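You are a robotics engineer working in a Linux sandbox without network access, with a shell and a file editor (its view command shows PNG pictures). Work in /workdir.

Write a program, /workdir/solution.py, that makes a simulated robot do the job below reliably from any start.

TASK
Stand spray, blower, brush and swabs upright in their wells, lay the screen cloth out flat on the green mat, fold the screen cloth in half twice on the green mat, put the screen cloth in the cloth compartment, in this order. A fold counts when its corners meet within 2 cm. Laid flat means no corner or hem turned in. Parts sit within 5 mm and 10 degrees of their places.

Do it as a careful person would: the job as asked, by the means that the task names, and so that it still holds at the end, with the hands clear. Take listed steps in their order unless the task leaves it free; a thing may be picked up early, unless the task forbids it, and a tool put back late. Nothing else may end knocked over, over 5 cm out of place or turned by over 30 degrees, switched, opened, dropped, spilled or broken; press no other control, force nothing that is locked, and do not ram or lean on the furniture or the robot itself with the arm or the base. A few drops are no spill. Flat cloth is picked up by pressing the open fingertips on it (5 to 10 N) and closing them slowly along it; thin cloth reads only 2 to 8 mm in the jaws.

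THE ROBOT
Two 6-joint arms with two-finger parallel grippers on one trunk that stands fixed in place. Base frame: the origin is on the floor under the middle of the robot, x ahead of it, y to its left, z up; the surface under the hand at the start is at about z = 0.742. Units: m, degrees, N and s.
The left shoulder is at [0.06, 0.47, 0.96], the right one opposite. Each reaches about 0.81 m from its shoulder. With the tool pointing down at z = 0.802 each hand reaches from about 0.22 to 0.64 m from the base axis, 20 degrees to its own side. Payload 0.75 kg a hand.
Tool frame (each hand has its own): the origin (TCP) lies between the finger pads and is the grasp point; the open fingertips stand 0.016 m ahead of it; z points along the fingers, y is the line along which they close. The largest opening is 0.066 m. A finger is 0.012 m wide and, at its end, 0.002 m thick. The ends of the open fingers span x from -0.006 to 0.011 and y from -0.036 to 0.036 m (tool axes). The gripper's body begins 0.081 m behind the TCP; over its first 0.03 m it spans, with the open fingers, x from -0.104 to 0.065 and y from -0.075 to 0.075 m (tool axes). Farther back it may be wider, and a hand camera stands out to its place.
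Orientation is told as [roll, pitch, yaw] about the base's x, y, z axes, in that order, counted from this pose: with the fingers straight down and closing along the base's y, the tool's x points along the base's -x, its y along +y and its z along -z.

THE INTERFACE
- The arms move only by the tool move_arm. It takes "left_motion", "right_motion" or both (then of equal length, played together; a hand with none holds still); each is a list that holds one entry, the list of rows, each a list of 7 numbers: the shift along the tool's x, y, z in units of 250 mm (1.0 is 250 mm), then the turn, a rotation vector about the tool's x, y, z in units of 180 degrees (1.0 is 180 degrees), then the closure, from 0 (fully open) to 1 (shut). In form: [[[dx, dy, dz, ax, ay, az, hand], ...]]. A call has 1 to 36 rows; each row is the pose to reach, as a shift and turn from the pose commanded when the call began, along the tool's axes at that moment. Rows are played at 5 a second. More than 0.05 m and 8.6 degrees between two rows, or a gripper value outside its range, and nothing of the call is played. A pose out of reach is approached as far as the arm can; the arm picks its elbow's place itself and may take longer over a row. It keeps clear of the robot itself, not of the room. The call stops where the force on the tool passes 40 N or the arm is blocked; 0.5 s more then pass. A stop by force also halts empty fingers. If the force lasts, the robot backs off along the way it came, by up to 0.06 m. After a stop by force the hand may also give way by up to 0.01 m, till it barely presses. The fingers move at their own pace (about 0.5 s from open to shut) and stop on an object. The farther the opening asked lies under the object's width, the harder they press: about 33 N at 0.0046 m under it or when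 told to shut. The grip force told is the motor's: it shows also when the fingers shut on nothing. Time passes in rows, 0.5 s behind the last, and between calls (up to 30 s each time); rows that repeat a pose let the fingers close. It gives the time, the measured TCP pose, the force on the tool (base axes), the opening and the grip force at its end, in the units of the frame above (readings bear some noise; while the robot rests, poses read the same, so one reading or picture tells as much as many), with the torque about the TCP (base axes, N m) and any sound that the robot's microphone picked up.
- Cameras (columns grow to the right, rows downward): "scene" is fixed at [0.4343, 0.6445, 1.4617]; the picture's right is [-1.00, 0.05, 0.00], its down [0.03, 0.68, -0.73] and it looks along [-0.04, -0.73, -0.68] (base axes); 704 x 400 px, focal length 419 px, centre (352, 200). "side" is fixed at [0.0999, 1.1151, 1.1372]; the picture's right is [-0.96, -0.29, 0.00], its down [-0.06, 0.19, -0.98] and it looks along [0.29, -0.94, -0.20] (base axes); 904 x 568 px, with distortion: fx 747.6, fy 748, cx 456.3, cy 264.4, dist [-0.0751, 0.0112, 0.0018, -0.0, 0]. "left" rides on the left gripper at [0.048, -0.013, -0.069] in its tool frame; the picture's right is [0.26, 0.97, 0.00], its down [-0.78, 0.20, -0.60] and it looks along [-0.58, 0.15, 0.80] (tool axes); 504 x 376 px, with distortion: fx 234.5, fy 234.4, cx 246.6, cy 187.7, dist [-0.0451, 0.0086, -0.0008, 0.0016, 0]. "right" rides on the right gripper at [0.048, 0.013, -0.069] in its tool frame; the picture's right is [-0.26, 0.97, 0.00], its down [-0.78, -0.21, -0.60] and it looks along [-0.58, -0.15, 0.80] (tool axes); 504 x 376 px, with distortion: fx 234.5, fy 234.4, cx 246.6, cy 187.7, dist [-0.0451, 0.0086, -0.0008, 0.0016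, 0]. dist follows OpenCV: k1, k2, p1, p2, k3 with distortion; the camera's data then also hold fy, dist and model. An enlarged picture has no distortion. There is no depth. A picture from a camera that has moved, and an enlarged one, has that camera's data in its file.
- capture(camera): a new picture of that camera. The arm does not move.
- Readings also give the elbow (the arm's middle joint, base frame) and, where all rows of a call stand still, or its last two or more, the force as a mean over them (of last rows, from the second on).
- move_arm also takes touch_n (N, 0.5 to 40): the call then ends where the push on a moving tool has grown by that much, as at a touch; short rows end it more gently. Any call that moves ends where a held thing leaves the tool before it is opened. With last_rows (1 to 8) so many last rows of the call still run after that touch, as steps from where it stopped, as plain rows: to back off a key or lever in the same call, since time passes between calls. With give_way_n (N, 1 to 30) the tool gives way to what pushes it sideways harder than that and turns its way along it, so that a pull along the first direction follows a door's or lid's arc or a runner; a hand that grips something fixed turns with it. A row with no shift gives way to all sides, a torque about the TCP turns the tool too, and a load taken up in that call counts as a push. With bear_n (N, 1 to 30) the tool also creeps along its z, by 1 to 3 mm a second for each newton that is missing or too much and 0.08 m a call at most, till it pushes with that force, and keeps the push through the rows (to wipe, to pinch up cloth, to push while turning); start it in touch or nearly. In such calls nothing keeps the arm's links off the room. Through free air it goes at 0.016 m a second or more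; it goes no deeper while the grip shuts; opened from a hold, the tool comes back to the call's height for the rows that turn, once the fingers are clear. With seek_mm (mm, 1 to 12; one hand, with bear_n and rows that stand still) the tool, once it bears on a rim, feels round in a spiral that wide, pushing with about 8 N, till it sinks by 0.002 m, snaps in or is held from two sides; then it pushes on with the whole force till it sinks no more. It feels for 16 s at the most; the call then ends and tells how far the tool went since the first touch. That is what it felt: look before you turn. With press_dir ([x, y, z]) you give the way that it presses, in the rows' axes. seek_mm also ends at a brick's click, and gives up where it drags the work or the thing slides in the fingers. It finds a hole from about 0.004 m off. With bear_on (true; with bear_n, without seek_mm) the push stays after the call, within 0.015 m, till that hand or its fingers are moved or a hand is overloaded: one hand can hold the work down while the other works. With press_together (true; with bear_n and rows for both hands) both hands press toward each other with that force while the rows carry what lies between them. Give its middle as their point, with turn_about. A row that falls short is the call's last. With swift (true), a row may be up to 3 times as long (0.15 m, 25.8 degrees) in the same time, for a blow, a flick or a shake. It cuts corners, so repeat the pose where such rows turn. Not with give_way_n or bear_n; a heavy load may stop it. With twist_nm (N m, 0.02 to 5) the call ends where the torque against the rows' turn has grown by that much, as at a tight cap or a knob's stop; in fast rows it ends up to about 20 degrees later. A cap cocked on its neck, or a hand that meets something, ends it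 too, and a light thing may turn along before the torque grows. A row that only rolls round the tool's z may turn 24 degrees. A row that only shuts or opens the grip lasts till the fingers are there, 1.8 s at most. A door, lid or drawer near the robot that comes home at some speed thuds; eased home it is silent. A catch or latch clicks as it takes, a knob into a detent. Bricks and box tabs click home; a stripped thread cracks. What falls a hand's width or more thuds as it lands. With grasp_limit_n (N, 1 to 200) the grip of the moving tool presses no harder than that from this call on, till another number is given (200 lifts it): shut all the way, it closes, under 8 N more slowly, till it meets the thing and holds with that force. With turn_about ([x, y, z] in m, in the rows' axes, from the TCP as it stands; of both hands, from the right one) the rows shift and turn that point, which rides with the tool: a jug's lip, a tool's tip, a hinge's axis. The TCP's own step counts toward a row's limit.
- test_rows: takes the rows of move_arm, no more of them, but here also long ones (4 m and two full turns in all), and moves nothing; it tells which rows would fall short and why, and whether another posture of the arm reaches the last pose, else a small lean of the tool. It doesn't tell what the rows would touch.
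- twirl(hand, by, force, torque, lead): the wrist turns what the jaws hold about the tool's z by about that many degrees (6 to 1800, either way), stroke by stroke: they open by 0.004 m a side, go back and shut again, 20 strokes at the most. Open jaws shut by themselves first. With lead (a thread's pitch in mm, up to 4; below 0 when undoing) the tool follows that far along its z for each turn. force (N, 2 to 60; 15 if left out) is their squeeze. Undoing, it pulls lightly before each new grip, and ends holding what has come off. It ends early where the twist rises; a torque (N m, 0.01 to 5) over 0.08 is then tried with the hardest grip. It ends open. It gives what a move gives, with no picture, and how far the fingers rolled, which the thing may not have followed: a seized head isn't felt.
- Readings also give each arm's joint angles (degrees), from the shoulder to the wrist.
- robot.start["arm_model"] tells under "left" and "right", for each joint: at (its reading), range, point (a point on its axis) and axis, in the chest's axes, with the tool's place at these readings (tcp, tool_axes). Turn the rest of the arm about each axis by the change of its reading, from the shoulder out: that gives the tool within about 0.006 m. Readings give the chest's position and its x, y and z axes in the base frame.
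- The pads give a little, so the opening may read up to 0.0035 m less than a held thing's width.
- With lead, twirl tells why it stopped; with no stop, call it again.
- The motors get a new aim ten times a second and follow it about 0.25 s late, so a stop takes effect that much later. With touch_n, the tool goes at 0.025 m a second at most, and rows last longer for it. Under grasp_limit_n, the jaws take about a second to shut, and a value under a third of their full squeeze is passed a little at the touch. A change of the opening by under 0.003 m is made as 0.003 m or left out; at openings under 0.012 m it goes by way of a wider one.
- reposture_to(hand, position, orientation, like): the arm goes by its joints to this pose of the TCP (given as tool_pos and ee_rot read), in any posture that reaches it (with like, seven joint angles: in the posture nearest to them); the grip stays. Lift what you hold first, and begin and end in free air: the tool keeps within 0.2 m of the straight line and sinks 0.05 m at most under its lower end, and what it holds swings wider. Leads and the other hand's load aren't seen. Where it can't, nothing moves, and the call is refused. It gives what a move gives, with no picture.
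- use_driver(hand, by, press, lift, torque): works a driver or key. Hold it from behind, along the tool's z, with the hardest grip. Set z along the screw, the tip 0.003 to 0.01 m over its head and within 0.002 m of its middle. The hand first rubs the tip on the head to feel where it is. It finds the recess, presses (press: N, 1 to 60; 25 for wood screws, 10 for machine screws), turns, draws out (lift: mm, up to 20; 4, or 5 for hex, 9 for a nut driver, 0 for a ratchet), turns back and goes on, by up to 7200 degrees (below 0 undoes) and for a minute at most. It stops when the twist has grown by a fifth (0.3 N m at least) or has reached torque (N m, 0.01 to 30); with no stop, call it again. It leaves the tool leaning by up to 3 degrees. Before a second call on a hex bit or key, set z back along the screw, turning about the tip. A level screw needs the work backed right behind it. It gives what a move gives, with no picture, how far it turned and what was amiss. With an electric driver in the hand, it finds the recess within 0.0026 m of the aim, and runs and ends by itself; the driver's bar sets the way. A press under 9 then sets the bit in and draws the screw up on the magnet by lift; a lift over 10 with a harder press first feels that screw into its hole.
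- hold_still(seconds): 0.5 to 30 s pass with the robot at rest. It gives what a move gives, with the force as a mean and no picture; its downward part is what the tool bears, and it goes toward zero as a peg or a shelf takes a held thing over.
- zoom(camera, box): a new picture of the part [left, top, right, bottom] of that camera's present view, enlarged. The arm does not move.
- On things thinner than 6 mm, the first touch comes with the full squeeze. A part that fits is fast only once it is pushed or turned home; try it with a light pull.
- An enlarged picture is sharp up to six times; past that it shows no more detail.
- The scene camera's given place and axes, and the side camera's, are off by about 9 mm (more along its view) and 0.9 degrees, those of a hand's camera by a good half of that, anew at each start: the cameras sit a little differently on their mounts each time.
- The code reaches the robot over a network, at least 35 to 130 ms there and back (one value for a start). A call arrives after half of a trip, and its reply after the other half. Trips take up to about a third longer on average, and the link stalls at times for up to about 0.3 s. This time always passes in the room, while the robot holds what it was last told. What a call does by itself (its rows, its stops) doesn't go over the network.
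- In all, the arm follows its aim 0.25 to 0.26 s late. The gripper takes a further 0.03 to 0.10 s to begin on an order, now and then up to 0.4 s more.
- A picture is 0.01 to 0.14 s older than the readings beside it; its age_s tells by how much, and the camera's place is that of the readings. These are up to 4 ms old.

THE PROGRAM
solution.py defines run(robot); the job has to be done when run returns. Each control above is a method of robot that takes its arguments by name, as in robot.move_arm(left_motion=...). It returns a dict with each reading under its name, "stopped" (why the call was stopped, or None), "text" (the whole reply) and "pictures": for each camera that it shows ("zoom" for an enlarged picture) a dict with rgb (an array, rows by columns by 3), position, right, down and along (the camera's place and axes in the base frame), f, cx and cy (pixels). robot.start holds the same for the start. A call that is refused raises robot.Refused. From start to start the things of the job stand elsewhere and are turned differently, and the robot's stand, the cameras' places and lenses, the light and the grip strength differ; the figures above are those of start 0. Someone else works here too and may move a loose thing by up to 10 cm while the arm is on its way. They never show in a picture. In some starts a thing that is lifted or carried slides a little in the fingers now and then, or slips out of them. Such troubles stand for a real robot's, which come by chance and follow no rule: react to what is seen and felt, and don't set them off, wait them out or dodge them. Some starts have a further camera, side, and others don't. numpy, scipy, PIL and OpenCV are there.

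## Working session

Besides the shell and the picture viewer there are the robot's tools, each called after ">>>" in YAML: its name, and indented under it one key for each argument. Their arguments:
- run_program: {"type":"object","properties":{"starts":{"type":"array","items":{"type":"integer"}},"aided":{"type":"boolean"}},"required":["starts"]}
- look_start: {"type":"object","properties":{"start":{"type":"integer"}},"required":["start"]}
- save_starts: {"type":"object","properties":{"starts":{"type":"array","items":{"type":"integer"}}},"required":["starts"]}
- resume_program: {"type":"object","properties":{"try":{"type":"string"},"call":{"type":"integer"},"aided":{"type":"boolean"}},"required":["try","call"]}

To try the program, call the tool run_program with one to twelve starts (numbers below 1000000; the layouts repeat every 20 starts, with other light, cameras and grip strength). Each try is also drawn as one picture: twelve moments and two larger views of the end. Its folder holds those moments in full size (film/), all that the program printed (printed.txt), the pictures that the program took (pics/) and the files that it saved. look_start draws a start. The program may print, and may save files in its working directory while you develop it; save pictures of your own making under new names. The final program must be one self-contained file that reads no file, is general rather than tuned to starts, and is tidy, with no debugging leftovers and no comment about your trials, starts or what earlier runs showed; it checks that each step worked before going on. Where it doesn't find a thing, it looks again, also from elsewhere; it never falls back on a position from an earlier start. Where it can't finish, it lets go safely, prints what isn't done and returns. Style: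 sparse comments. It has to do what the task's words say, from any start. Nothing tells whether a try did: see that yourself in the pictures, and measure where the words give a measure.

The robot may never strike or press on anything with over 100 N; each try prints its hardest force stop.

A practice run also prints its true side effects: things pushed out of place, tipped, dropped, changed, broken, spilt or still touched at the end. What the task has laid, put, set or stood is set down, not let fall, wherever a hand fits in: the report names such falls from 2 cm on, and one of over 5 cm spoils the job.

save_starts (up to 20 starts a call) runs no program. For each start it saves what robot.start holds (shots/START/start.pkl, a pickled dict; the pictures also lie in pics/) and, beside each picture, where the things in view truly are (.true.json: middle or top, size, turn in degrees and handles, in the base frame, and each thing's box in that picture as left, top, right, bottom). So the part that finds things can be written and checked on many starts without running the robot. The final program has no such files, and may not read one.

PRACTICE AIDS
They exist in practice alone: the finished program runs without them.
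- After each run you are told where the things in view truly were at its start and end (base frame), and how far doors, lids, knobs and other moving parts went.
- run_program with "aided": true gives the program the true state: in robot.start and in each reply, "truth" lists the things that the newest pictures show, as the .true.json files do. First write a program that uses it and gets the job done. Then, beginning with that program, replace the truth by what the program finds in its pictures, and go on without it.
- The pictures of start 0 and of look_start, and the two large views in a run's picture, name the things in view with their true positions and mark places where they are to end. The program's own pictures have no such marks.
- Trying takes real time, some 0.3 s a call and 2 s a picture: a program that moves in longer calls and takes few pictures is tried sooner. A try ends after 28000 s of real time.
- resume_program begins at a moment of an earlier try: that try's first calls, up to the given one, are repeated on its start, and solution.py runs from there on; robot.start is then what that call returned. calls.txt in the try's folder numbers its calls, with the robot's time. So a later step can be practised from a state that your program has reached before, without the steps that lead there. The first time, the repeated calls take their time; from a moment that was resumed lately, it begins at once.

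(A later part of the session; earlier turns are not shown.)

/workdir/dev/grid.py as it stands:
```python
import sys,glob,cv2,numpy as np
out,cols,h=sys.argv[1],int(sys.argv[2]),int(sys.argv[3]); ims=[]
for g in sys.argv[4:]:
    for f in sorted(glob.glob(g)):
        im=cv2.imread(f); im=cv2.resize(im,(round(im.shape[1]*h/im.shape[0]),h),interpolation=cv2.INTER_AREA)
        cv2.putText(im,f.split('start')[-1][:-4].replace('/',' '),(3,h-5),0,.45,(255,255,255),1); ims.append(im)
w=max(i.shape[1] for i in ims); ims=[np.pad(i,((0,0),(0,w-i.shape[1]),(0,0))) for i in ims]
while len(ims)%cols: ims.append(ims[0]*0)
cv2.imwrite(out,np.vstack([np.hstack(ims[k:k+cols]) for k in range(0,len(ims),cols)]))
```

```bash
cd /workdir; d=$(ls -d runs/081*); sed 's/\[\[0\.[^P]*\]\] //' $d/log.txt | cut -c1-200; python3 dev/grid.py tmp/g.png 4 330 "$d/n0[2-7]*.png"
```

```text
VARIANT 0
n01_look c 377 t 703.1 w 6 0.51 STRIP [5, -4, 1]=6 [2, 11, 18]=21 [0.066, 0.0657] ('area 0.494', [0.148, 0.3])
shift [0. 0.] 0.82 72
scooped 0.0069 0.02649267958357281
n02_scooped c 387 t 720.0 w 34 0.48 STRIP [5, -4, 1]=6 [14, 17, 27]=34 [0.066, 0.0069] 
n03_over c 389 t 724.8 w 51 0.26 PACKET max 57 [[-13, -32, 17], [-4, -5, 44], [10, 17, 2], [6, 20, 1]] top 44 [0.066, 0.0069] 
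n04_look c 398 t 741.0 w 83 0.27 PACKET max 24 [[-1, -4, 24], [0, 3, 1], [2, -2, 1], [-3, 1, 1]] top 24 [0.066, 0.0657] ('area 0.254', [0.153, 0.15])
(np.float64(0.005015054374970129), np.float64(0.010696770048887366)) [0.153 0.15 ]
items [(0.75, array([ 0.515, -0.377,  0.744])), (0.92, array([ 0.516, -0.434,  0.744])), (0.78, array([ 0.516, -0.485,  0.744])), (0.69, array([ 0.517, -0.53 ,  0.744]))]
case [ 0.415 -0.452] 0.43716652429311864 0.768 0.8368623431409355
shift [-0.001 -0.002] 0.82 66
scooped 0.0078 0.026136104050293645
n05_scooped c 409 t 760.5 w 122 0.24 PACKET max 23 [[0, -4, 23], [0, 4, 1], [2, -1, 1], [-3, 2, 1]] top 31 [0.066, 0.0078] 
n06_inside c 411 t 768.0 w 153 0.26 PACKET max 25 [[6, -13, 18], [2, 4, 4], [-2, 4, 4], [-5, 4, 3]] top 36 [0.066, 0.0078] 
items [(0.72, array([ 0.516, -0.377,  0.744])), (0.92, array([ 0.517, -0.433,  0.744])), (0.78, array([ 0.516, -0.485,  0.744])), (0.68, array([ 0.517, -0.53 ,  0.744]))]
case [ 0.415 -0.451] 0.09677436938079609 0.768 0.7963446059151106
n07_seated spray c 418 t 774.5 w 177 foot [ 516.5 -375.5  743.3] axis [-0.    -0.009] r 0.72 off well [ 0.2  0.8 -0.7] true [0.521, -0.38, 0.803] 0 gap [0.066, 0.066]
n08_seated blower c 418 t 774.5 w 177 foot [ 519.7 -432.8  739.8] axis [ 0.007 -0.009] r 0.92 off well [ 3.3  0.5 -4.2] true [0.522, -0.437, 0.806] 0 gap [0.066, 0.066]
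n09_seated brush c 418 t 774.5 w 177 foot [ 524.9 -484.4  732.4] axis [ 0.037 -0.028] r 0.78 off well [  8.4   1.  -11.6] true [0.52, -0.489, 0.799] 0 gap [0.066, 0.066]
n10_seated swabs c 418 t 774.5 w 178 foot [ 518.  -530.1  743.7] axis [-0.015  0.002] r 0.69 off well [ 1.5 -0.6 -0.3] true [0.52, -0.533, 0.788] 0 gap [0.066, 0.066]
find brush [(0.67, array([ 0.516, -0.485,  0.743]), array([0., 0., 1.])), (0.44, array([ 0.517, -0.375,  0.742]), array([0., 0., 1.]))]
n11_stowed c 421 t 781.2 w 184 0.26 PACKET max 25 [[7, -13, 18], [2, 4, 4], [-3, 4, 4], [-6, 4, 3]] top 22 [0.066, 0.066] ('area 0.254', [0.158, 0.151])
off [-0.007  0.01 ] 3.236285656788027 (np.float64(0.010670446502107717), np.float64(0.011394993837601949))
True
```

View /workdir/tmp/g.png

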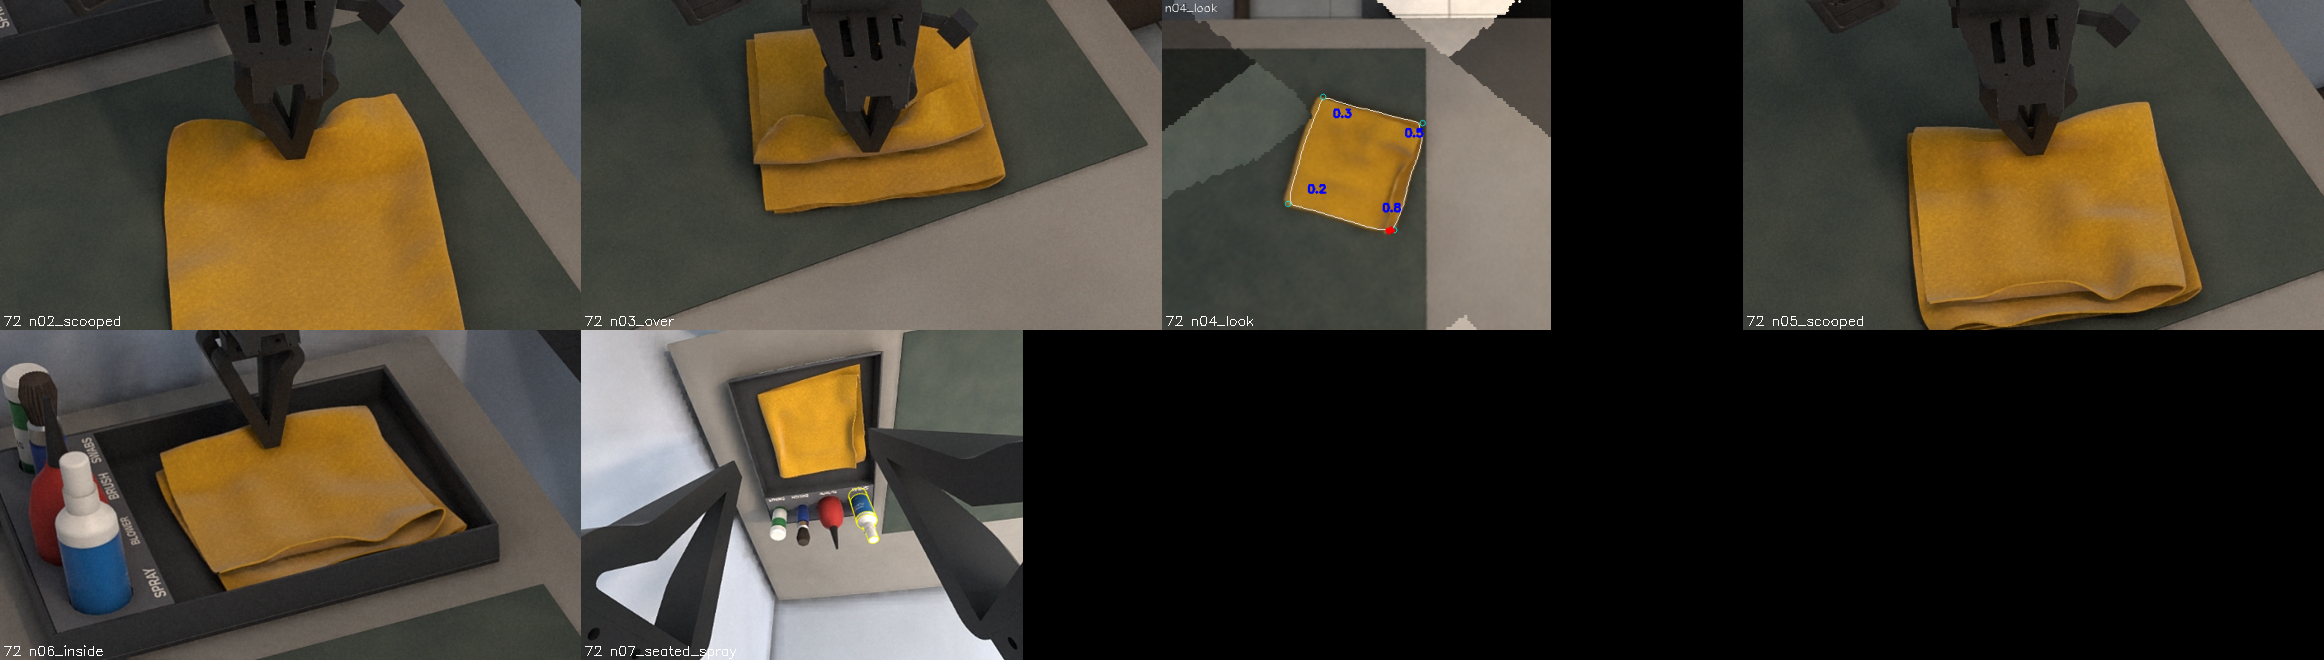

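```bash
cd /workdir; wc -l src/*.py; cat src/i_folds.py
```

```text
   202 src/a_geometry.py
   408 src/b_arms.py
   189 src/c_calibration.py
   295 src/d_items.py
   162 src/e_sheet.py
   393 src/f_wells.py
   149 src/g_fingers.py
   268 src/h_spread.py
   105 src/i_folds.py
    30 src/z_run.py
  2201 total
# ---------------------------------------------------------------- folding and stowing the cloth

HALF = CLOTH / 2
ROUNDS = 30
# How far the sides of a flat cloth may be off in length and in straightness.
FLAT = (0.012, 0.0105)
CLOTH_STEPS = ["lay the cloth out flat", "fold it once", "fold it a second time", "put it in its compartment"]
FOLD = [(0.0, 0.157), (0.07, 0.147), (0.02, 0.122), (-0.087, 0.04), (-0.127, 0.012)]
# The opening and the tilt with which the strip's end and the packet's fold are scooped up.
END_SCOOP = (0.036, 3)
FOLD_SCOOP = (0.04, 3)
TWO_LAYERS = 0.004
# The fingertips' y from the case's middle, their height and their pitch as the packet is drawn over the wall.
OVER_THE_WALL = [(0.21, 0.035, 20), (0.15, 0.05, 20), (0.09, 0.052, 20), (0.03, 0.04, 20)]
SHORT = (0.005, -0.006)


class Folder(Spreader):
    """Spreads the cloth, folds it from far to near and from right to left, and draws it into the case."""

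    def __init__(self, fingers, mat, packer):
        super().__init__(fingers, mat)
        self.packer, self.done, self.tolerance, self.fold = packer, 0, np.array(FLAT), Lay(mat, FOLD)

    def lies_as(self, sheet, depth, width, within):
        """Whether the cloth lies on the mat, about square to it, as a rectangle of this size."""
        log("misfit", depth, width, np.round(sheet.misfit(depth, width), 4), round(sheet.box.yaw, 1))
        return ((np.array(sheet.misfit(depth, width)) < within).all() and abs(sheet.box.yaw) < 15
                and (abs(self.mat.local(sheet.outline)) < self.mat.size / 2 + HALO).all())

    def fold_first(self, sheet):
        """Pinches the cloth up at the middles of its sides, so that it hangs doubled, and lays it down so."""
        options, turn = {}, self.fold.frame.yaw - sheet.box.yaw
        for side, (near, far) in zip(HANDS[::-1], sheet.corners().swapaxes(0, 1)):
            middle = (near + far) / 2 - SIGN[side] * 0.014 * sheet.box.axes[1]
            options[side] = self.fingers.grips(side, [(0, middle, unit(far - near))], (), (0,))
        grips = self.pair_up(options, turn, self.fold)
        if grips is None:
            return self.step(sheet)
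        self.fingers.pinch(sheet, grips, 0.04, tries=1)
        self.done = 2
        self.hang_and_lay(turn, self.fold)

    def fold_second(self, strip):
        """Scoops up the right end and carries it over onto the left one, where it unrolls ahead of the fingers."""
        fingers, arm, (start, end) = self.fingers, self.rig.arms["right"], strip.corners().mean(0)
        way = unit(end - start)
        self.rig.park("left")
        fingers.scoop(strip, start + HALO * way, way, *END_SCOOP)
        self.done, tip, yaw = 3, fingers.tip("right")[:2], bearing(way) - 90
        self.around, self.trail = end - HALF / 2 * way, unit([1, 1])
        length = (start + end - 2 * tip) @ way - SHORT[arm.gap < TWO_LAYERS]
        note("scooped", self.rig, pts=around(at(tip, 0.76), 0.09))
        arc = [at(tip + way * length * (1 - np.cos(angle)) / 2, MAT_Z + 0.018 + 0.062 * np.sin(angle))
               for angle in np.radians([25, 50, 75, 100, 125, 150, 180])]
        fingers.carry(0.1, right=[fingers.pose("right", point, yaw) for point in arc])
        note("over", self.rig, pts=around(arc[-1], 0.1))
        self.rig.jaws({"right": 0.022}, rows=3)
        self.rig.move(speed=0.08, right=[(arm.goal[0] + at(way * far, high), arm.goal[1]) for far, high in ((0.03, 0.012), (0.06, 0.08))])

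    def stow(self, packet):
        """Scoops the packet up by its fold and draws it low over the case's wall. Gives whether it lies inside."""
        fingers, packer = self.fingers, self.packer
        packer.find_case()
        fingers.obstacles = packer.obstacles(None)
        case, (start, end) = packer.case, packet.corners().mean(0)
        way = unit(end - start)
        fingers.scoop(packet, start + HALO * way, way, *FOLD_SCOOP)
        last = HALF / 2 - (end - fingers.tip("right")[:2]) @ way
        note("scooped", self.rig, pts=around(fingers.tip("right"), 0.1))
        self.around, self.trail = case.point(COMPARTMENT), None
        fingers.carry(0.08, right=[tipped(at(case.point([COMPARTMENT[0], y]), FLOOR_Z + height), facing(case.yaw + 90, pitch, -90))
                                   for y, height, pitch in OVER_THE_WALL + [(last, 0.03, 10), (last, 0.018, 10)]])
        note("inside", self.rig, pts=around(at(self.around, 0.76), 0.1))
        fingers.release("right", opening=0.035)
        view = packer.find_case()
        packet = sheet_in([view, self.rig.look("scene")], FLOOR_Z + 0.007)
        packer.confirm(view)
        if packet is None:
            return False
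        packet.views = [view, view]
        note("stowed", self.rig, packet)
        log("off", packer.case.local(packet.box.centre) - COMPARTMENT, packet.box.yaw - packer.case.yaw, packet.misfit(HALF, HALF))
        return (abs(packer.case.local(packet.outline) - COMPARTMENT).max() < COMPARTMENT_SIZE / 2
                and abs(packet.box.size - HALF).max() < 0.025)

    def work(self):
        for _ in range(ROUNDS):
            sheet = self.look()
            with contextlib.suppress(Lost):
                if self.done == 3 and self.lies_as(sheet, HALF, HALF, 0.03):
                    if self.stow(sheet):
                        return
                elif self.done == 2 and self.lies_as(sheet, HALF, CLOTH, 0.025):
                    self.fold_second(sheet)
                elif self.lies_as(sheet, CLOTH, CLOTH, self.tolerance):
                    self.done = 1
                    self.fold_first(sheet)
                else:
                    self.done = 0
                    if max(sheet.misfit(CLOTH, CLOTH)) < 0.03:
                        self.tolerance = np.minimum(self.tolerance + 0.002, 1.5 * np.array(FLAT))
                    self.step(sheet)
            self.fingers.put_down()
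        raise GiveUp("the cloth could not be folded")
```

```bash
cd /workdir; cat src/h_spread.py
```

```text
# ---------------------------------------------------------------- spreading the cloth

# The fingertips' x from the mat's middle and their height as the cloth hangs and as it is laid.
# It touches down on a shallow slope, so that its lower end trails and is not folded under.
AWAY = [(-0.1, 0.3), (-0.2, 0.262), (-0.06, 0.185), (0.085, 0.05), (0.115, 0.012)]
HOME = [(0.07, 0.285), (0.16, 0.25), (0.075, 0.203), (-0.06, 0.07)]
HOME_END = -0.1


def spans_hem(*holds):
    """Whether two holds are corners that lie a whole hem apart."""
    return all(isinstance(hold, Vertex) for hold in holds) and -0.02 < norm(holds[0].point - holds[1].point) - CLOTH < 0.016


class Lay:
    """The way of both hands as they hang the cloth up between them and lay it on the mat."""

    def __init__(self, mat, steps, y=0.022):
        self.frame, self.steps = Rectangle(mat.point([0, y]), mat.yaw, mat.size), steps
        self.way = unit(self.frame.axes[0] * (steps[-1][0] - steps[1][0]))

    def points(self, side, span):
        return [at(self.frame.point([x, SIGN[side] * span / 2]), MAT_Z + height) for x, height in self.steps]

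    def poses(self, arm, yaw, span):
        """The poses of one hand, with the yaw nearest to this one that it can have in them all."""
        for change in sorted(range(-180, 180, 15), key=abs):
            poses = [arm.reach(point, yaw + change, ahead=TIP) for point in self.points(arm.side, span)]
            if all(poses):
                return poses
        raise Lost


class Spreader:
    """Works the cloth out of its heap until it lies flat on the mat."""

    def __init__(self, fingers, mat):
        self.fingers, self.rig, self.mat = fingers, fingers.rig, mat
        self.around, self.trail, self.just_set, self.lays = mat.point([-0.1, 0.22]), None, False, 0
        self.away, self.home = Lay(mat, AWAY, -mat.centre[1]), Lay(mat, HOME)

    def look(self):
        sheet = see_cloth(self.rig, self.around, [side for side in HANDS if side not in self.fingers.holding()])
        self.around = sheet.centre
        note("look", self.rig, sheet)
        return sheet

    def hanging(self, side):
        """How far the cloth hangs down from this hand, as the other hand sees it from low down."""
        rig, tip, watcher = self.rig, self.fingers.tip(side), self.rig.arms[other_than(side)]
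        out = watcher.outward(tip)
        rig.move(speed=0.22, **{watcher.side: (at(watcher.shoulder[:2] + 0.32 * towards(out), 0.86), facing(out, 28))})
        view, (aside, drop) = rig.look(watcher.side), np.mgrid[-0.08:0.08:0.003, 0.1:0.38:0.003]
        points = tip + aside[..., None] * at(towards(out + 90), 0) - drop[..., None] * UP
        parts = blobs(sample(yellowness(view), view.project(points), 0) > 0.5, 30)
        length = drop[parts[0]].max() + 0.005 if parts else 0.2
        log("hanging", round(length, 3), "true", round(tip[2] - true_corners(rig)[:, 2].min(), 3))
        return np.clip(length, 0.2, 0.365)

    def track(self, side, length=0.37):
        """The fingertips' places as one hand hangs the cloth up and draws it out."""
        top, end = np.array([0.45, -0.13 * SIGN[side]]), np.array([0.33, 0.305 * SIGN[side]])
        steps = (0, 0.41), (0, min(0.41, length + 0.012)), (0.33, length - 0.06), (0.93, 0.035), (1, 0.016)
        return [at(top + (end - top) * part, MAT_Z + height) for part, height in steps]

    def draw_out(self, sheet, corner):
        """Hangs the cloth up by a corner, or else by its middle, and draws it out. Gives whether it could."""
        if corner:
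            spots, inward = corner.spots(), corner.inward
        else:
            depth = cv2.distanceTransform(sheet.mask.astype(np.uint8), cv2.DIST_L2, 3)
            middle = sheet.grid.xy[np.unravel_index(depth.argmax(), depth.shape)]
            spots, inward = [(0, middle, way) for way in towards(np.arange(0, 180, 30)).T], None
        spot, choices = spots[0][1], []
        for side in HANDS:
            track = self.track(side)
            turn = 0 if inward is None else wrap(bearing(track[0] - track[-1]) - bearing(inward))
            keys = [(at(spot, 0.9), 0), (at((spot + track[0][:2]) / 2, 1.1), turn / 2)] + [(key, turn) for key in track]
            choices += [(side, grip, keys) for grip in self.fingers.grips(side, spots, keys)]
        if not choices:
            return False
        fingers, (side, grip, keys) = self.fingers, min(choices, key=lambda choice: choice[1].cost)
        self.lays = 0
        self.rig.park(other_than(side))
        fingers.pinch(sheet if corner else None, {side: grip}, height=0.002 if corner else 0.012)
        yaw = self.rig.arms[side].yaw(grip.pose)
        route, yaw = [fingers.pose(side, key, yaw + turn) for key, turn in keys[:3]], yaw + keys[-1][1]
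        for _ in range(2):
            self.around, self.trail = self.mat.point([-0.05, 0.12]), None
            fingers.carry(0.19, **{side: route})
            length = self.hanging(side)
            track = self.track(side, length)
            fingers.carry(0.17, **{side: [fingers.pose(side, key, yaw) for key in track[1:]]})
            self.trail = unit((track[0] - track[-1])[:2])
            self.around = track[-1][:2] + 0.6 * length * self.trail
            if length < 1.12 * CLOTH or self.widen(side):
                break
            self.rig.park(other_than(side))
            route = [fingers.pose(side, key, yaw) for key in (at(self.around, 1.1), track[0])]
        return True

    def swing(self, poses, turn, lay):
        """The routes that lift both hands from these poses, take them round by the turn and on through the lay."""
        half, routes = (tip_of(poses["left"]) - tip_of(poses["right"])) / 2, {}
        for side, arm in self.rig.arms.items():
            lifted = arm.above(poses[side], 0.06)
            rest = lay.poses(arm, arm.yaw(lifted) + turn, 2 * norm(half))
            position, axes = arm.line(lifted, rest[0], 2)[0]
            bulge = SIGN[side] * (1 - np.cos(np.radians(turn / 2))) * yawed(turn / 2) @ half
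            routes[side] = [lifted, arm.reach(position + bulge, arm.yaw((position, axes))) or (position, axes)] + rest
        return routes

    def pair_up(self, options, turn, lay):
        """The best grips with which the arms stay apart, or None. A hand without options keeps its hold."""
        arms = self.rig.arms
        for pair in sorted(itertools.product(*options.values()), key=lambda pair: sum(grip.cost for grip in pair))[:10]:
            grips = dict(zip(options, pair))
            poses = {side: grips[side].pose if side in grips else arm.goal for side, arm in arms.items()}
            with contextlib.suppress(Lost):
                routes = {side: [arms[side].above(poses[side], 0.12 * (side in grips)), poses[side]] + route
                          for side, route in self.swing(poses, turn, lay).items()}
                if self.rig.gaps(self.rig.paths(routes, 0.4)).min() > 0.006:
                    return grips
        return None

    def plan_lay(self, left, right, lay, held=None):
        """The cost, the grips and the turn that bring two holds on the cloth side by side; or None."""
        line = left.point - right.point
        turn, options = wrap(lay.frame.yaw + 90 - bearing(line)), {}
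        for side, spots in ("left", left.spots(-line)), ("right", right.spots(line)):
            if side != held:
                keys = [(point, turn) for point in lay.points(side, norm(line) - INSET)]
                options[side] = line[1] > -0.05 and self.fingers.grips(side, spots, keys)
                if not options[side]:
                    return None
        grips = self.pair_up(options, turn, lay)
        return grips and (abs(turn) / 60 + sum(grip.cost for grip in grips.values()), grips, turn)

    def hang_and_lay(self, turn, lay):
        """Hangs what both hands hold up between them at the first step, pulls it taut and carries it through the others."""
        fingers, arms = self.fingers, self.rig.arms
        self.around, self.trail = lay.frame.point([-0.02, 0]), None
        span = norm(fingers.tip("left") - fingers.tip("right"))
        routes = self.swing({side: arm.goal for side, arm in arms.items()}, turn, lay)
        fingers.carry(0.17, **{side: route[:3] for side, route in routes.items()})
        for _ in range(2):
            self.rig.press("right", 2, rows=15, way=-at(lay.frame.axes[1], 0))
            span, before = norm(fingers.tip("left") - fingers.tip("right")) - 0.002, span
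            if span < before + 0.035:
                break
        log("span", span, [arm.gap for arm in arms.values()])
        note("hung", self.rig)
        routes = {side: lay.poses(arms[side], arms[side].yaw(route[-1]), span) for side, route in routes.items()}
        fingers.carry(0.17, **{side: route[1:2] for side, route in routes.items()})
        fingers.carry(0.14, **{side: route[2:] for side, route in routes.items()})
        self.trail = -lay.way

    def set_flat(self):
        """Ends a lay towards the robot: the hem is set down pointing ahead, and the pleats are pulled open."""
        frame, way, routes = self.home.frame, self.home.way, {}
        for side, arm in self.rig.arms.items():
            spot = frame.point([HOME_END, frame.local(tip_of(arm.goal))[1]])
            axes = facing(frame.yaw + 90 + 180 * round((arm.yaw(arm.goal) - frame.yaw - 90) / 180))
            for pitch in range(30, -1, -3):
                routes[side] = [pitched(tipped(at(spot - way * back, MAT_Z + height), axes), way, degrees)
                                for back, height, degrees in ((0, 0.037, pitch), (0.02, 0.009, pitch), (0.02, 0.006, -4))]
                if all(map(arm.can, routes[side])):
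                    break
            else:
                raise Lost
        self.fingers.carry(0.07, **routes)
        self.fingers.rub({side: 0.065 * way + 0.009 * SIGN[side] * frame.axes[1] for side in HANDS},
                         np.minimum(np.arange(1, 11) / 5, 1) * PINCH, 4)
        self.just_set = True

    def pull_straight(self, sheet):
        """Slides the far corners out until the sides have their full length. Gives whether they were slack."""
        axes, poses, shifts = self.home.frame.axes, {}, {}
        near, far = ({side: sheet.nearest(sheet.centre + 0.2 * (way * axes[0] + SIGN[side] * axes[1])) for side in HANDS}
                     for way in (-1, 1))
        hem = near["left"].point - near["right"].point
        ahead = -left_of(unit(hem))
        slack = {side: near[side].point + (CLOTH + 2 * HALO) * ahead - far[side].point for side in HANDS}
        log("slack", norm(hem), slack)
        if abs(norm(hem) - CLOTH) > 0.02 or not 0.012 < max(map(norm, slack.values())) < 0.1:
            return False
        for side, arm in self.rig.arms.items():
            spot, shifts[side] = far[side].tip + 0.035 * unit(sheet.centre - far[side].tip), slack[side] + 0.012 * ahead
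            end = arm.level(at(spot + shifts[side], CLOTH_Z), arm.outward(spot))
            if end is None:
                return False
            poses[side] = tipped(at(spot, CLOTH_Z), end[1])
        self.fingers.approach(None, poses, 0.015, 0.002)
        self.fingers.rub(shifts, [0.015] * 10, 3)
        return True

    def lag(self, sheet, point):
        """How far a point lies from the end that hung lowest. That end is a true corner, and not a fold."""
        return np.inf if self.trail is None else (sheet.outline @ self.trail).max() - point @ self.trail

    def lay_by_best(self, sheet, pairs, held=None):
        """Lays the cloth by the best of these pairs of holds, given as (cost, left one, right one)."""
        def plans():
            for cost, left, right in sorted(pairs, key=lambda pair: pair[0])[:60]:
                last = spans_hem(left, right) and (sheet.centre - right.point) @ left_of(left.point - right.point) < 0
                lay = self.home if last else self.away
                plan = self.plan_lay(left, right, lay, held)
                if plan:
                    log("  plan", round(cost + plan[0], 2), round(cost, 2), [(type(h).__name__, h.point, round(float(h.flaw), 2)) for h in (left, right)], "turn", round(plan[2]), last)
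                    yield cost + plan[0], *plan[1:], lay

        plan = min(itertools.islice(plans(), 6), key=lambda plan: plan[0], default=None)
        if plan is None:
            return False
        _, grips, turn, lay = plan
        self.fingers.pinch(sheet, grips)
        self.hang_and_lay(turn, lay)
        self.lays = self.lays + 1 if lay is self.away and not held else 0
        if lay is self.home:
            self.set_flat()
        return True

    def lay_by_hem(self, sheet, least=0.53):
        """Lays the cloth by two holds that seem to lie on one hem, if there are such and it is spread at least so far."""
        spread, pairs = sheet.area / CLOTH ** 2, []
        for left, right in itertools.permutations(sheet.holds() if spread > least else (), 2):
            line, ends = left.point - right.point, [hold for hold in (left, right) if isinstance(hold, Vertex)]
            if not (spans_hem(left, right) if len(ends) == 2 else 0.17 < norm(line) < CLOTH - 0.03 and self.lays < 3):
                continue
            trailing = any(self.lag(sheet, hold.point) < 0.065 for hold in (ends if spread > 0.68 else (left, right)))
            if trailing or spread > 0.76:
                sag = sheet.gap_to(np.linspace(left.point, right.point, 12)[2:-2]).max()
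                if sag < 0.03:
                    cost = 2 * (left.flaw + right.flaw) + sag / 0.012 + abs(CLOTH - norm(line)) / 0.04 - trailing
                    pairs.append((cost, left, right))
        return self.lay_by_best(sheet, pairs)

    def widen(self, held):
        """With a corner in hand, lays the cloth by a hem near the opposite corner, which bares a whole hem."""
        sheet, anchor = self.look(), Hold(self.fingers.tip(held)[:2])
        reach = norm(sheet.outline - anchor.point)
        log("widen", held, reach.max())
        pairs = []
        for hold in sheet.holds(0.015) if reach.max() > 1.06 * CLOTH else ():
            way = hold.point - sheet.outline[reach.argmax()]
            if abs(norm(way) - 0.095) < 0.035 and isinstance(hold, Hold):
                cost = abs(norm(way) - 0.09) / 0.02 + 2 * hold.flaw - norm(hold.point - anchor.point) / 0.03
                pairs.append((cost, *(anchor, hold)[::SIGN[held]]))
        if not self.lay_by_best(sheet, pairs, held):
            return False
        self.fingers.release(*HANDS)
        self.lay_by_hem(self.look(), 0.42)
        return True

    def step(self, sheet):
        """One move that brings the cloth nearer to lying flat. After misses it tries other holds."""
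        misses, just_set, self.just_set = self.fingers.misses, self.just_set, False
        if just_set and sheet.area > 0.76 * CLOTH ** 2 and self.pull_straight(sheet):
            return
        if misses < 2 and self.lay_by_hem(sheet):
            return
        if self.trail is None:
            corners = [(v.flaw - 4 * norm(v.point - sheet.centre), v) for v in sheet.vertices if v.flaw < CLEAN]
        else:
            corners = [(v.flaw + self.lag(sheet, v.tip) / 0.025, v) for v in sheet.vertices if self.lag(sheet, v.tip) < 0.06]
        corners = [v for _, v in sorted(corners, key=lambda corner: corner[0])][max(0, misses - 1):]
        log("draw", self.trail, misses, [(v.point, round(v.flaw, 2)) for v in corners])
        any(self.draw_out(sheet, corner) for corner in corners + [None])
```

```bash
cd /workdir; cat src/g_fingers.py src/z_run.py; cat dev/build.py dev/vary.py
```

```text
# ---------------------------------------------------------------- taking and putting down cloth

PINCH = 0.043
PINCH_FORCE = 7
EMPTY = 0.0006
SIGN = {"left": 1, "right": -1}

Grip = namedtuple("Grip", "cost pose way")


def other_than(side):
    return HANDS[side == "left"]


def tipped(point, axes):
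    """The pose with the fingertips at this point."""
    return point - TIP * axes[:, 2], axes


def pitched(pose, way, degrees):
    """The pose turned about its fingertips, so that they point more to this way."""
    return tipped(tip_of(pose), rotation(np.radians(-degrees) * at(left_of(way), 0)) @ pose[1])


class Fingers:
    """The two hands as they take, carry and put down cloth."""

    def __init__(self, rig, obstacles):
        self.rig, self.arms, self.obstacles = rig, rig.arms, obstacles
        self.misses = 0

    def holding(self):
        return [side for side in HANDS if self.arms[side].closure > 0.9]

    def tip(self, side):
        return tip_of(self.arms[side].pose)

    def pose(self, side, point, yaw):
        pose = self.arms[side].reach(point, yaw, ahead=TIP)
        if pose is None:
            raise Lost
        return pose

    def grips(self, side, spots, keys=(), swings=(0, 20, -20)):
        """Grips at these spots from which the keys, as (point, turn), can be reached; the best first."""
        arm, grips = self.arms[side], []
        for (cost, middle, way), swing, turn in itertools.product(spots, swings, (90, -90)):
            closing = bearing(way) + swing
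            pose = arm.level(at(middle, CLOTH_Z), closing + turn)
            if pose is None or middle[0] < 0.262 or room([pose, raised(pose, 0.05)], PINCH, self.obstacles) < 0.006:
                continue
            route = [pose, arm.reach(pose[0] + 0.12 * UP, closing + turn)]
            route += [arm.reach(key, closing + turn + more, ahead=TIP) for key, more in keys]
            if all(route):
                rolls = np.array([wrap(arm.yaw(step) - arm.outward(step[0])) for step in route])
                if abs(np.diff(rolls)).max() < 170:
                    grips.append(Grip(cost + abs(swing) / 10 + lean_of(pose) / 20 + abs(rolls).max() / 120, pose, towards(closing)))
        return sorted(grips, key=lambda grip: grip.cost)

    def approach(self, sheet, poses, opening, height, reach=0.01):
        """Checks from close by where the cloth is, and brings the open fingers down to this height over the poses."""
        rig, over = self.rig, {side: self.arms[side].above(pose, 0.12) for side, pose in poses.items()}
        closures = dict.fromkeys(poses, 1 - opening / JAW)
        if rig.move(speed=0.22, closures=closures, **over):
            rig.park(*poses)
            if rig.move(speed=0.22, closures=closures, **over):
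                raise Lost
        if sheet:
            poses = {side: (pose[0] + at(sheet.shift_in(rig.look(side), tip_of(pose)[:2], reach), 0), pose[1])
                     for side, pose in poses.items()}
        stopped = rig.move(speed=0.14, **{side: raised(pose, height + 0.02) for side, pose in poses.items()})
        rig.settle(*poses, within=0.0015)
        if stopped or any(norm(self.arms[side].pose[0] - self.arms[side].goal[0]) > 0.008 for side in poses):
            raise Lost
        rig.move(speed=0.06, relax=False, **{side: raised(pose, height) for side, pose in poses.items()})

    def pinch(self, sheet, grips, opening=PINCH, height=0.002, tries=3):
        """Presses the open fingertips on the cloth and closes them. A hand that misses tries again farther in."""
        self.misses += 1
        for attempt in range(tries):
            self.approach(sheet, {side: (grip.pose[0] + at(grip.way, 0) * 0.004 * attempt, grip.pose[1])
                                  for side, grip in grips.items()}, opening, height, 0.03 if attempt else 0.01)
            for side in grips:
                self.rig.press(side, PINCH_FORCE, bear_on=True)
            for side in grips:
                for rows in (6, 2, 2):
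                    if not self.rig.press(side, PINCH_FORCE, 0.0, rows=rows):
                        break
            goals = {side: self.arms[side].goal for side in grips}
            for lift in (0.004, 0.018):
                self.rig.move(speed=0.06, **{side: raised(goal, lift) for side, goal in goals.items()})
            log("pinched", [(side, self.arms[side].gap) for side in grips])
            grips = {side: grip for side, grip in grips.items() if self.arms[side].gap < EMPTY}
            if not grips:
                self.misses = 0
                return
        raise Lost

    def scoop(self, sheet, edge, way, opening, tilt):
        """Takes all layers at an edge with the right hand: one finger stays on them while the other sweeps in."""
        arm = self.arms["right"]
        pose = arm.level(at(edge + way * (opening / 2 - 0.006), CLOTH_Z), bearing(way) - 90)
        if pose is None:
            raise Lost
        self.approach(sheet, {"right": pitched(pose, way, tilt)}, opening, 0.002)
        if self.rub({"right": way * opening / 2}, np.linspace(opening, 0, 9)[1:], PINCH_FORCE):
            self.rig.press("right", PINCH_FORCE, 0.0, rows=2)
        self.carry(0.06, right=[raised(arm.goal, 0.004), raised(arm.goal, 0.014)])
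        log("scooped", arm.gap, (self.tip("right")[:2] - edge) @ way)

    def carry(self, speed, **routes):
        stopped = self.rig.move(speed=speed, **routes)
        if stopped or any(self.arms[side].gap < EMPTY for side in routes):
            raise Lost

    def rub(self, shifts, openings, force):
        """Presses each hand on the mat and slides it by its shift, through these openings. Gives the reason of a stop."""
        plans = {}
        for side, shift in shifts.items():
            arm = self.arms[side]
            self.rig.press(side, force, bear_on=True)
            plans[side] = [(arm.inverse(arm.aim[0] + at(shift, 0) * row / len(openings), arm.aim[1], arm.wanted), 1 - opening / JAW)
                           for row, opening in enumerate(openings, 1)]
        aside = {"press_dir": (-UP @ arm.aim[1]).tolist()} if len(shifts) == 1 else {}
        stopped = self.rig.send(plans, bear_n=force, **aside)
        for side in shifts:
            arm = self.arms[side]
            arm.aim = (at(arm.aim[0], arm.forward(arm.joints)[0][2]), arm.aim[1])
            arm.goal, arm.wanted, arm.aim_known = arm.pose, arm.joints, False
        return stopped

    def release(self, *sides, opening=0.03):
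        if sides:
            self.rig.jaws(dict.fromkeys(sides, opening), rows=3)
            self.rig.lift(*sides)

    def put_down(self):
        """Lays down whatever still hangs from a hand, and lifts both hands clear."""
        self.release(*[side for side in self.holding() if self.arms[side].gap < EMPTY])
        sides = self.holding()
        high = [side for side in sides if self.tip(side)[2] > MAT_Z + 0.04]
        if len(sides) == 1 and high:
            self.rig.park(other_than(sides[0]))
        routes = {side: self.arms[side].reach(np.array([0.45, SIGN[side] * 0.12 - 0.05, MAT_Z + 0.015]),
                                              self.arms[side].yaw(self.arms[side].goal), ahead=TIP) for side in high}
        if routes and all(routes.values()):
            self.rig.move(**routes)
        self.release(*sides)
        self.rig.lift(*HANDS)
# ---------------------------------------------------------------- the job

def withdraw(rig):
    rig.lift(*HANDS, height=TRAVEL_Z)
    rig.park()


def run(robot):
    rig, items, packer, folder = Rig(robot), kit(), None, None
    try:
        mat = calibrate(rig)
        packer = Packer(rig, mat, items)
        packer.find_case()
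        for item in items:
            packer.pack(item)
        packer.heap = packer.heap[:0]
        withdraw(rig)
        folder = Folder(Fingers(rig, packer.obstacles(None)), mat, packer)
        folder.work()
        print("The kit is packed.")
    except Exception as trouble:
        log(traceback.format_exc())
        undone = [f"stand the {item.name} in its well" for item in items if not item.packed]
        undone += CLOTH_STEPS[folder.done if folder else 0:]
        print(f"Stopped: {str(trouble) or type(trouble).__name__}. Not done: {', '.join(undone)}.")
        if packer and packer.held:
            packer.set_down(packer.loose()[0])
        elif folder:
            folder.fingers.put_down()
    withdraw(rig)
"""build.py: final; build.py dev: the same with logging; build.py lib; build.py dev/xN.py"""
import sys,glob,re,ast
parts=sorted(glob.glob('/workdir/src/[a-y]_*.py'))
mode=sys.argv[1] if len(sys.argv)>1 else 'final'
lib='\n\n'.join(open(p).read() for p in parts)
open('/workdir/dev/lib.py','w').write(lib+'\nlog=print\ndef note(*a,**k): pass\n')
run=open('/workdir/src/z_run.py').read()
pre=open('/workdir/dev/devtools.py').read()+'\n\n'+open('/workdir/dev/xlib.py').read()+'\n\n'
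if mode=='final':
    out='\n'.join(l for l in (lib+'\n\n'+run).split('\n') if not re.match(r'\s*(log\(|note\(|\w+\.views = )',l)); ast.parse(out)
elif mode=='dev':
    run=run.replace('Rig(robot)','Rig(Spy(robot))').replace('        packer = Packer(','        checkpoint("cal", rig, mat=mat)\n        packer = Packer(')
    run=run.replace('        folder = Folder(','        checkpoint("items", rig, mat=mat, case=packer.case)\n        folder = Folder(')
    out=lib+'\n\n'+pre+open('/workdir/dev/vary.py').read()+'\n\n'+run
elif mode!='lib': out=lib+'\n\n'+pre+run.split('def run(')[0]+open(mode).read()
if mode!='lib': open('/workdir/solution.py','w').write(out)
ROUNDS=12
```

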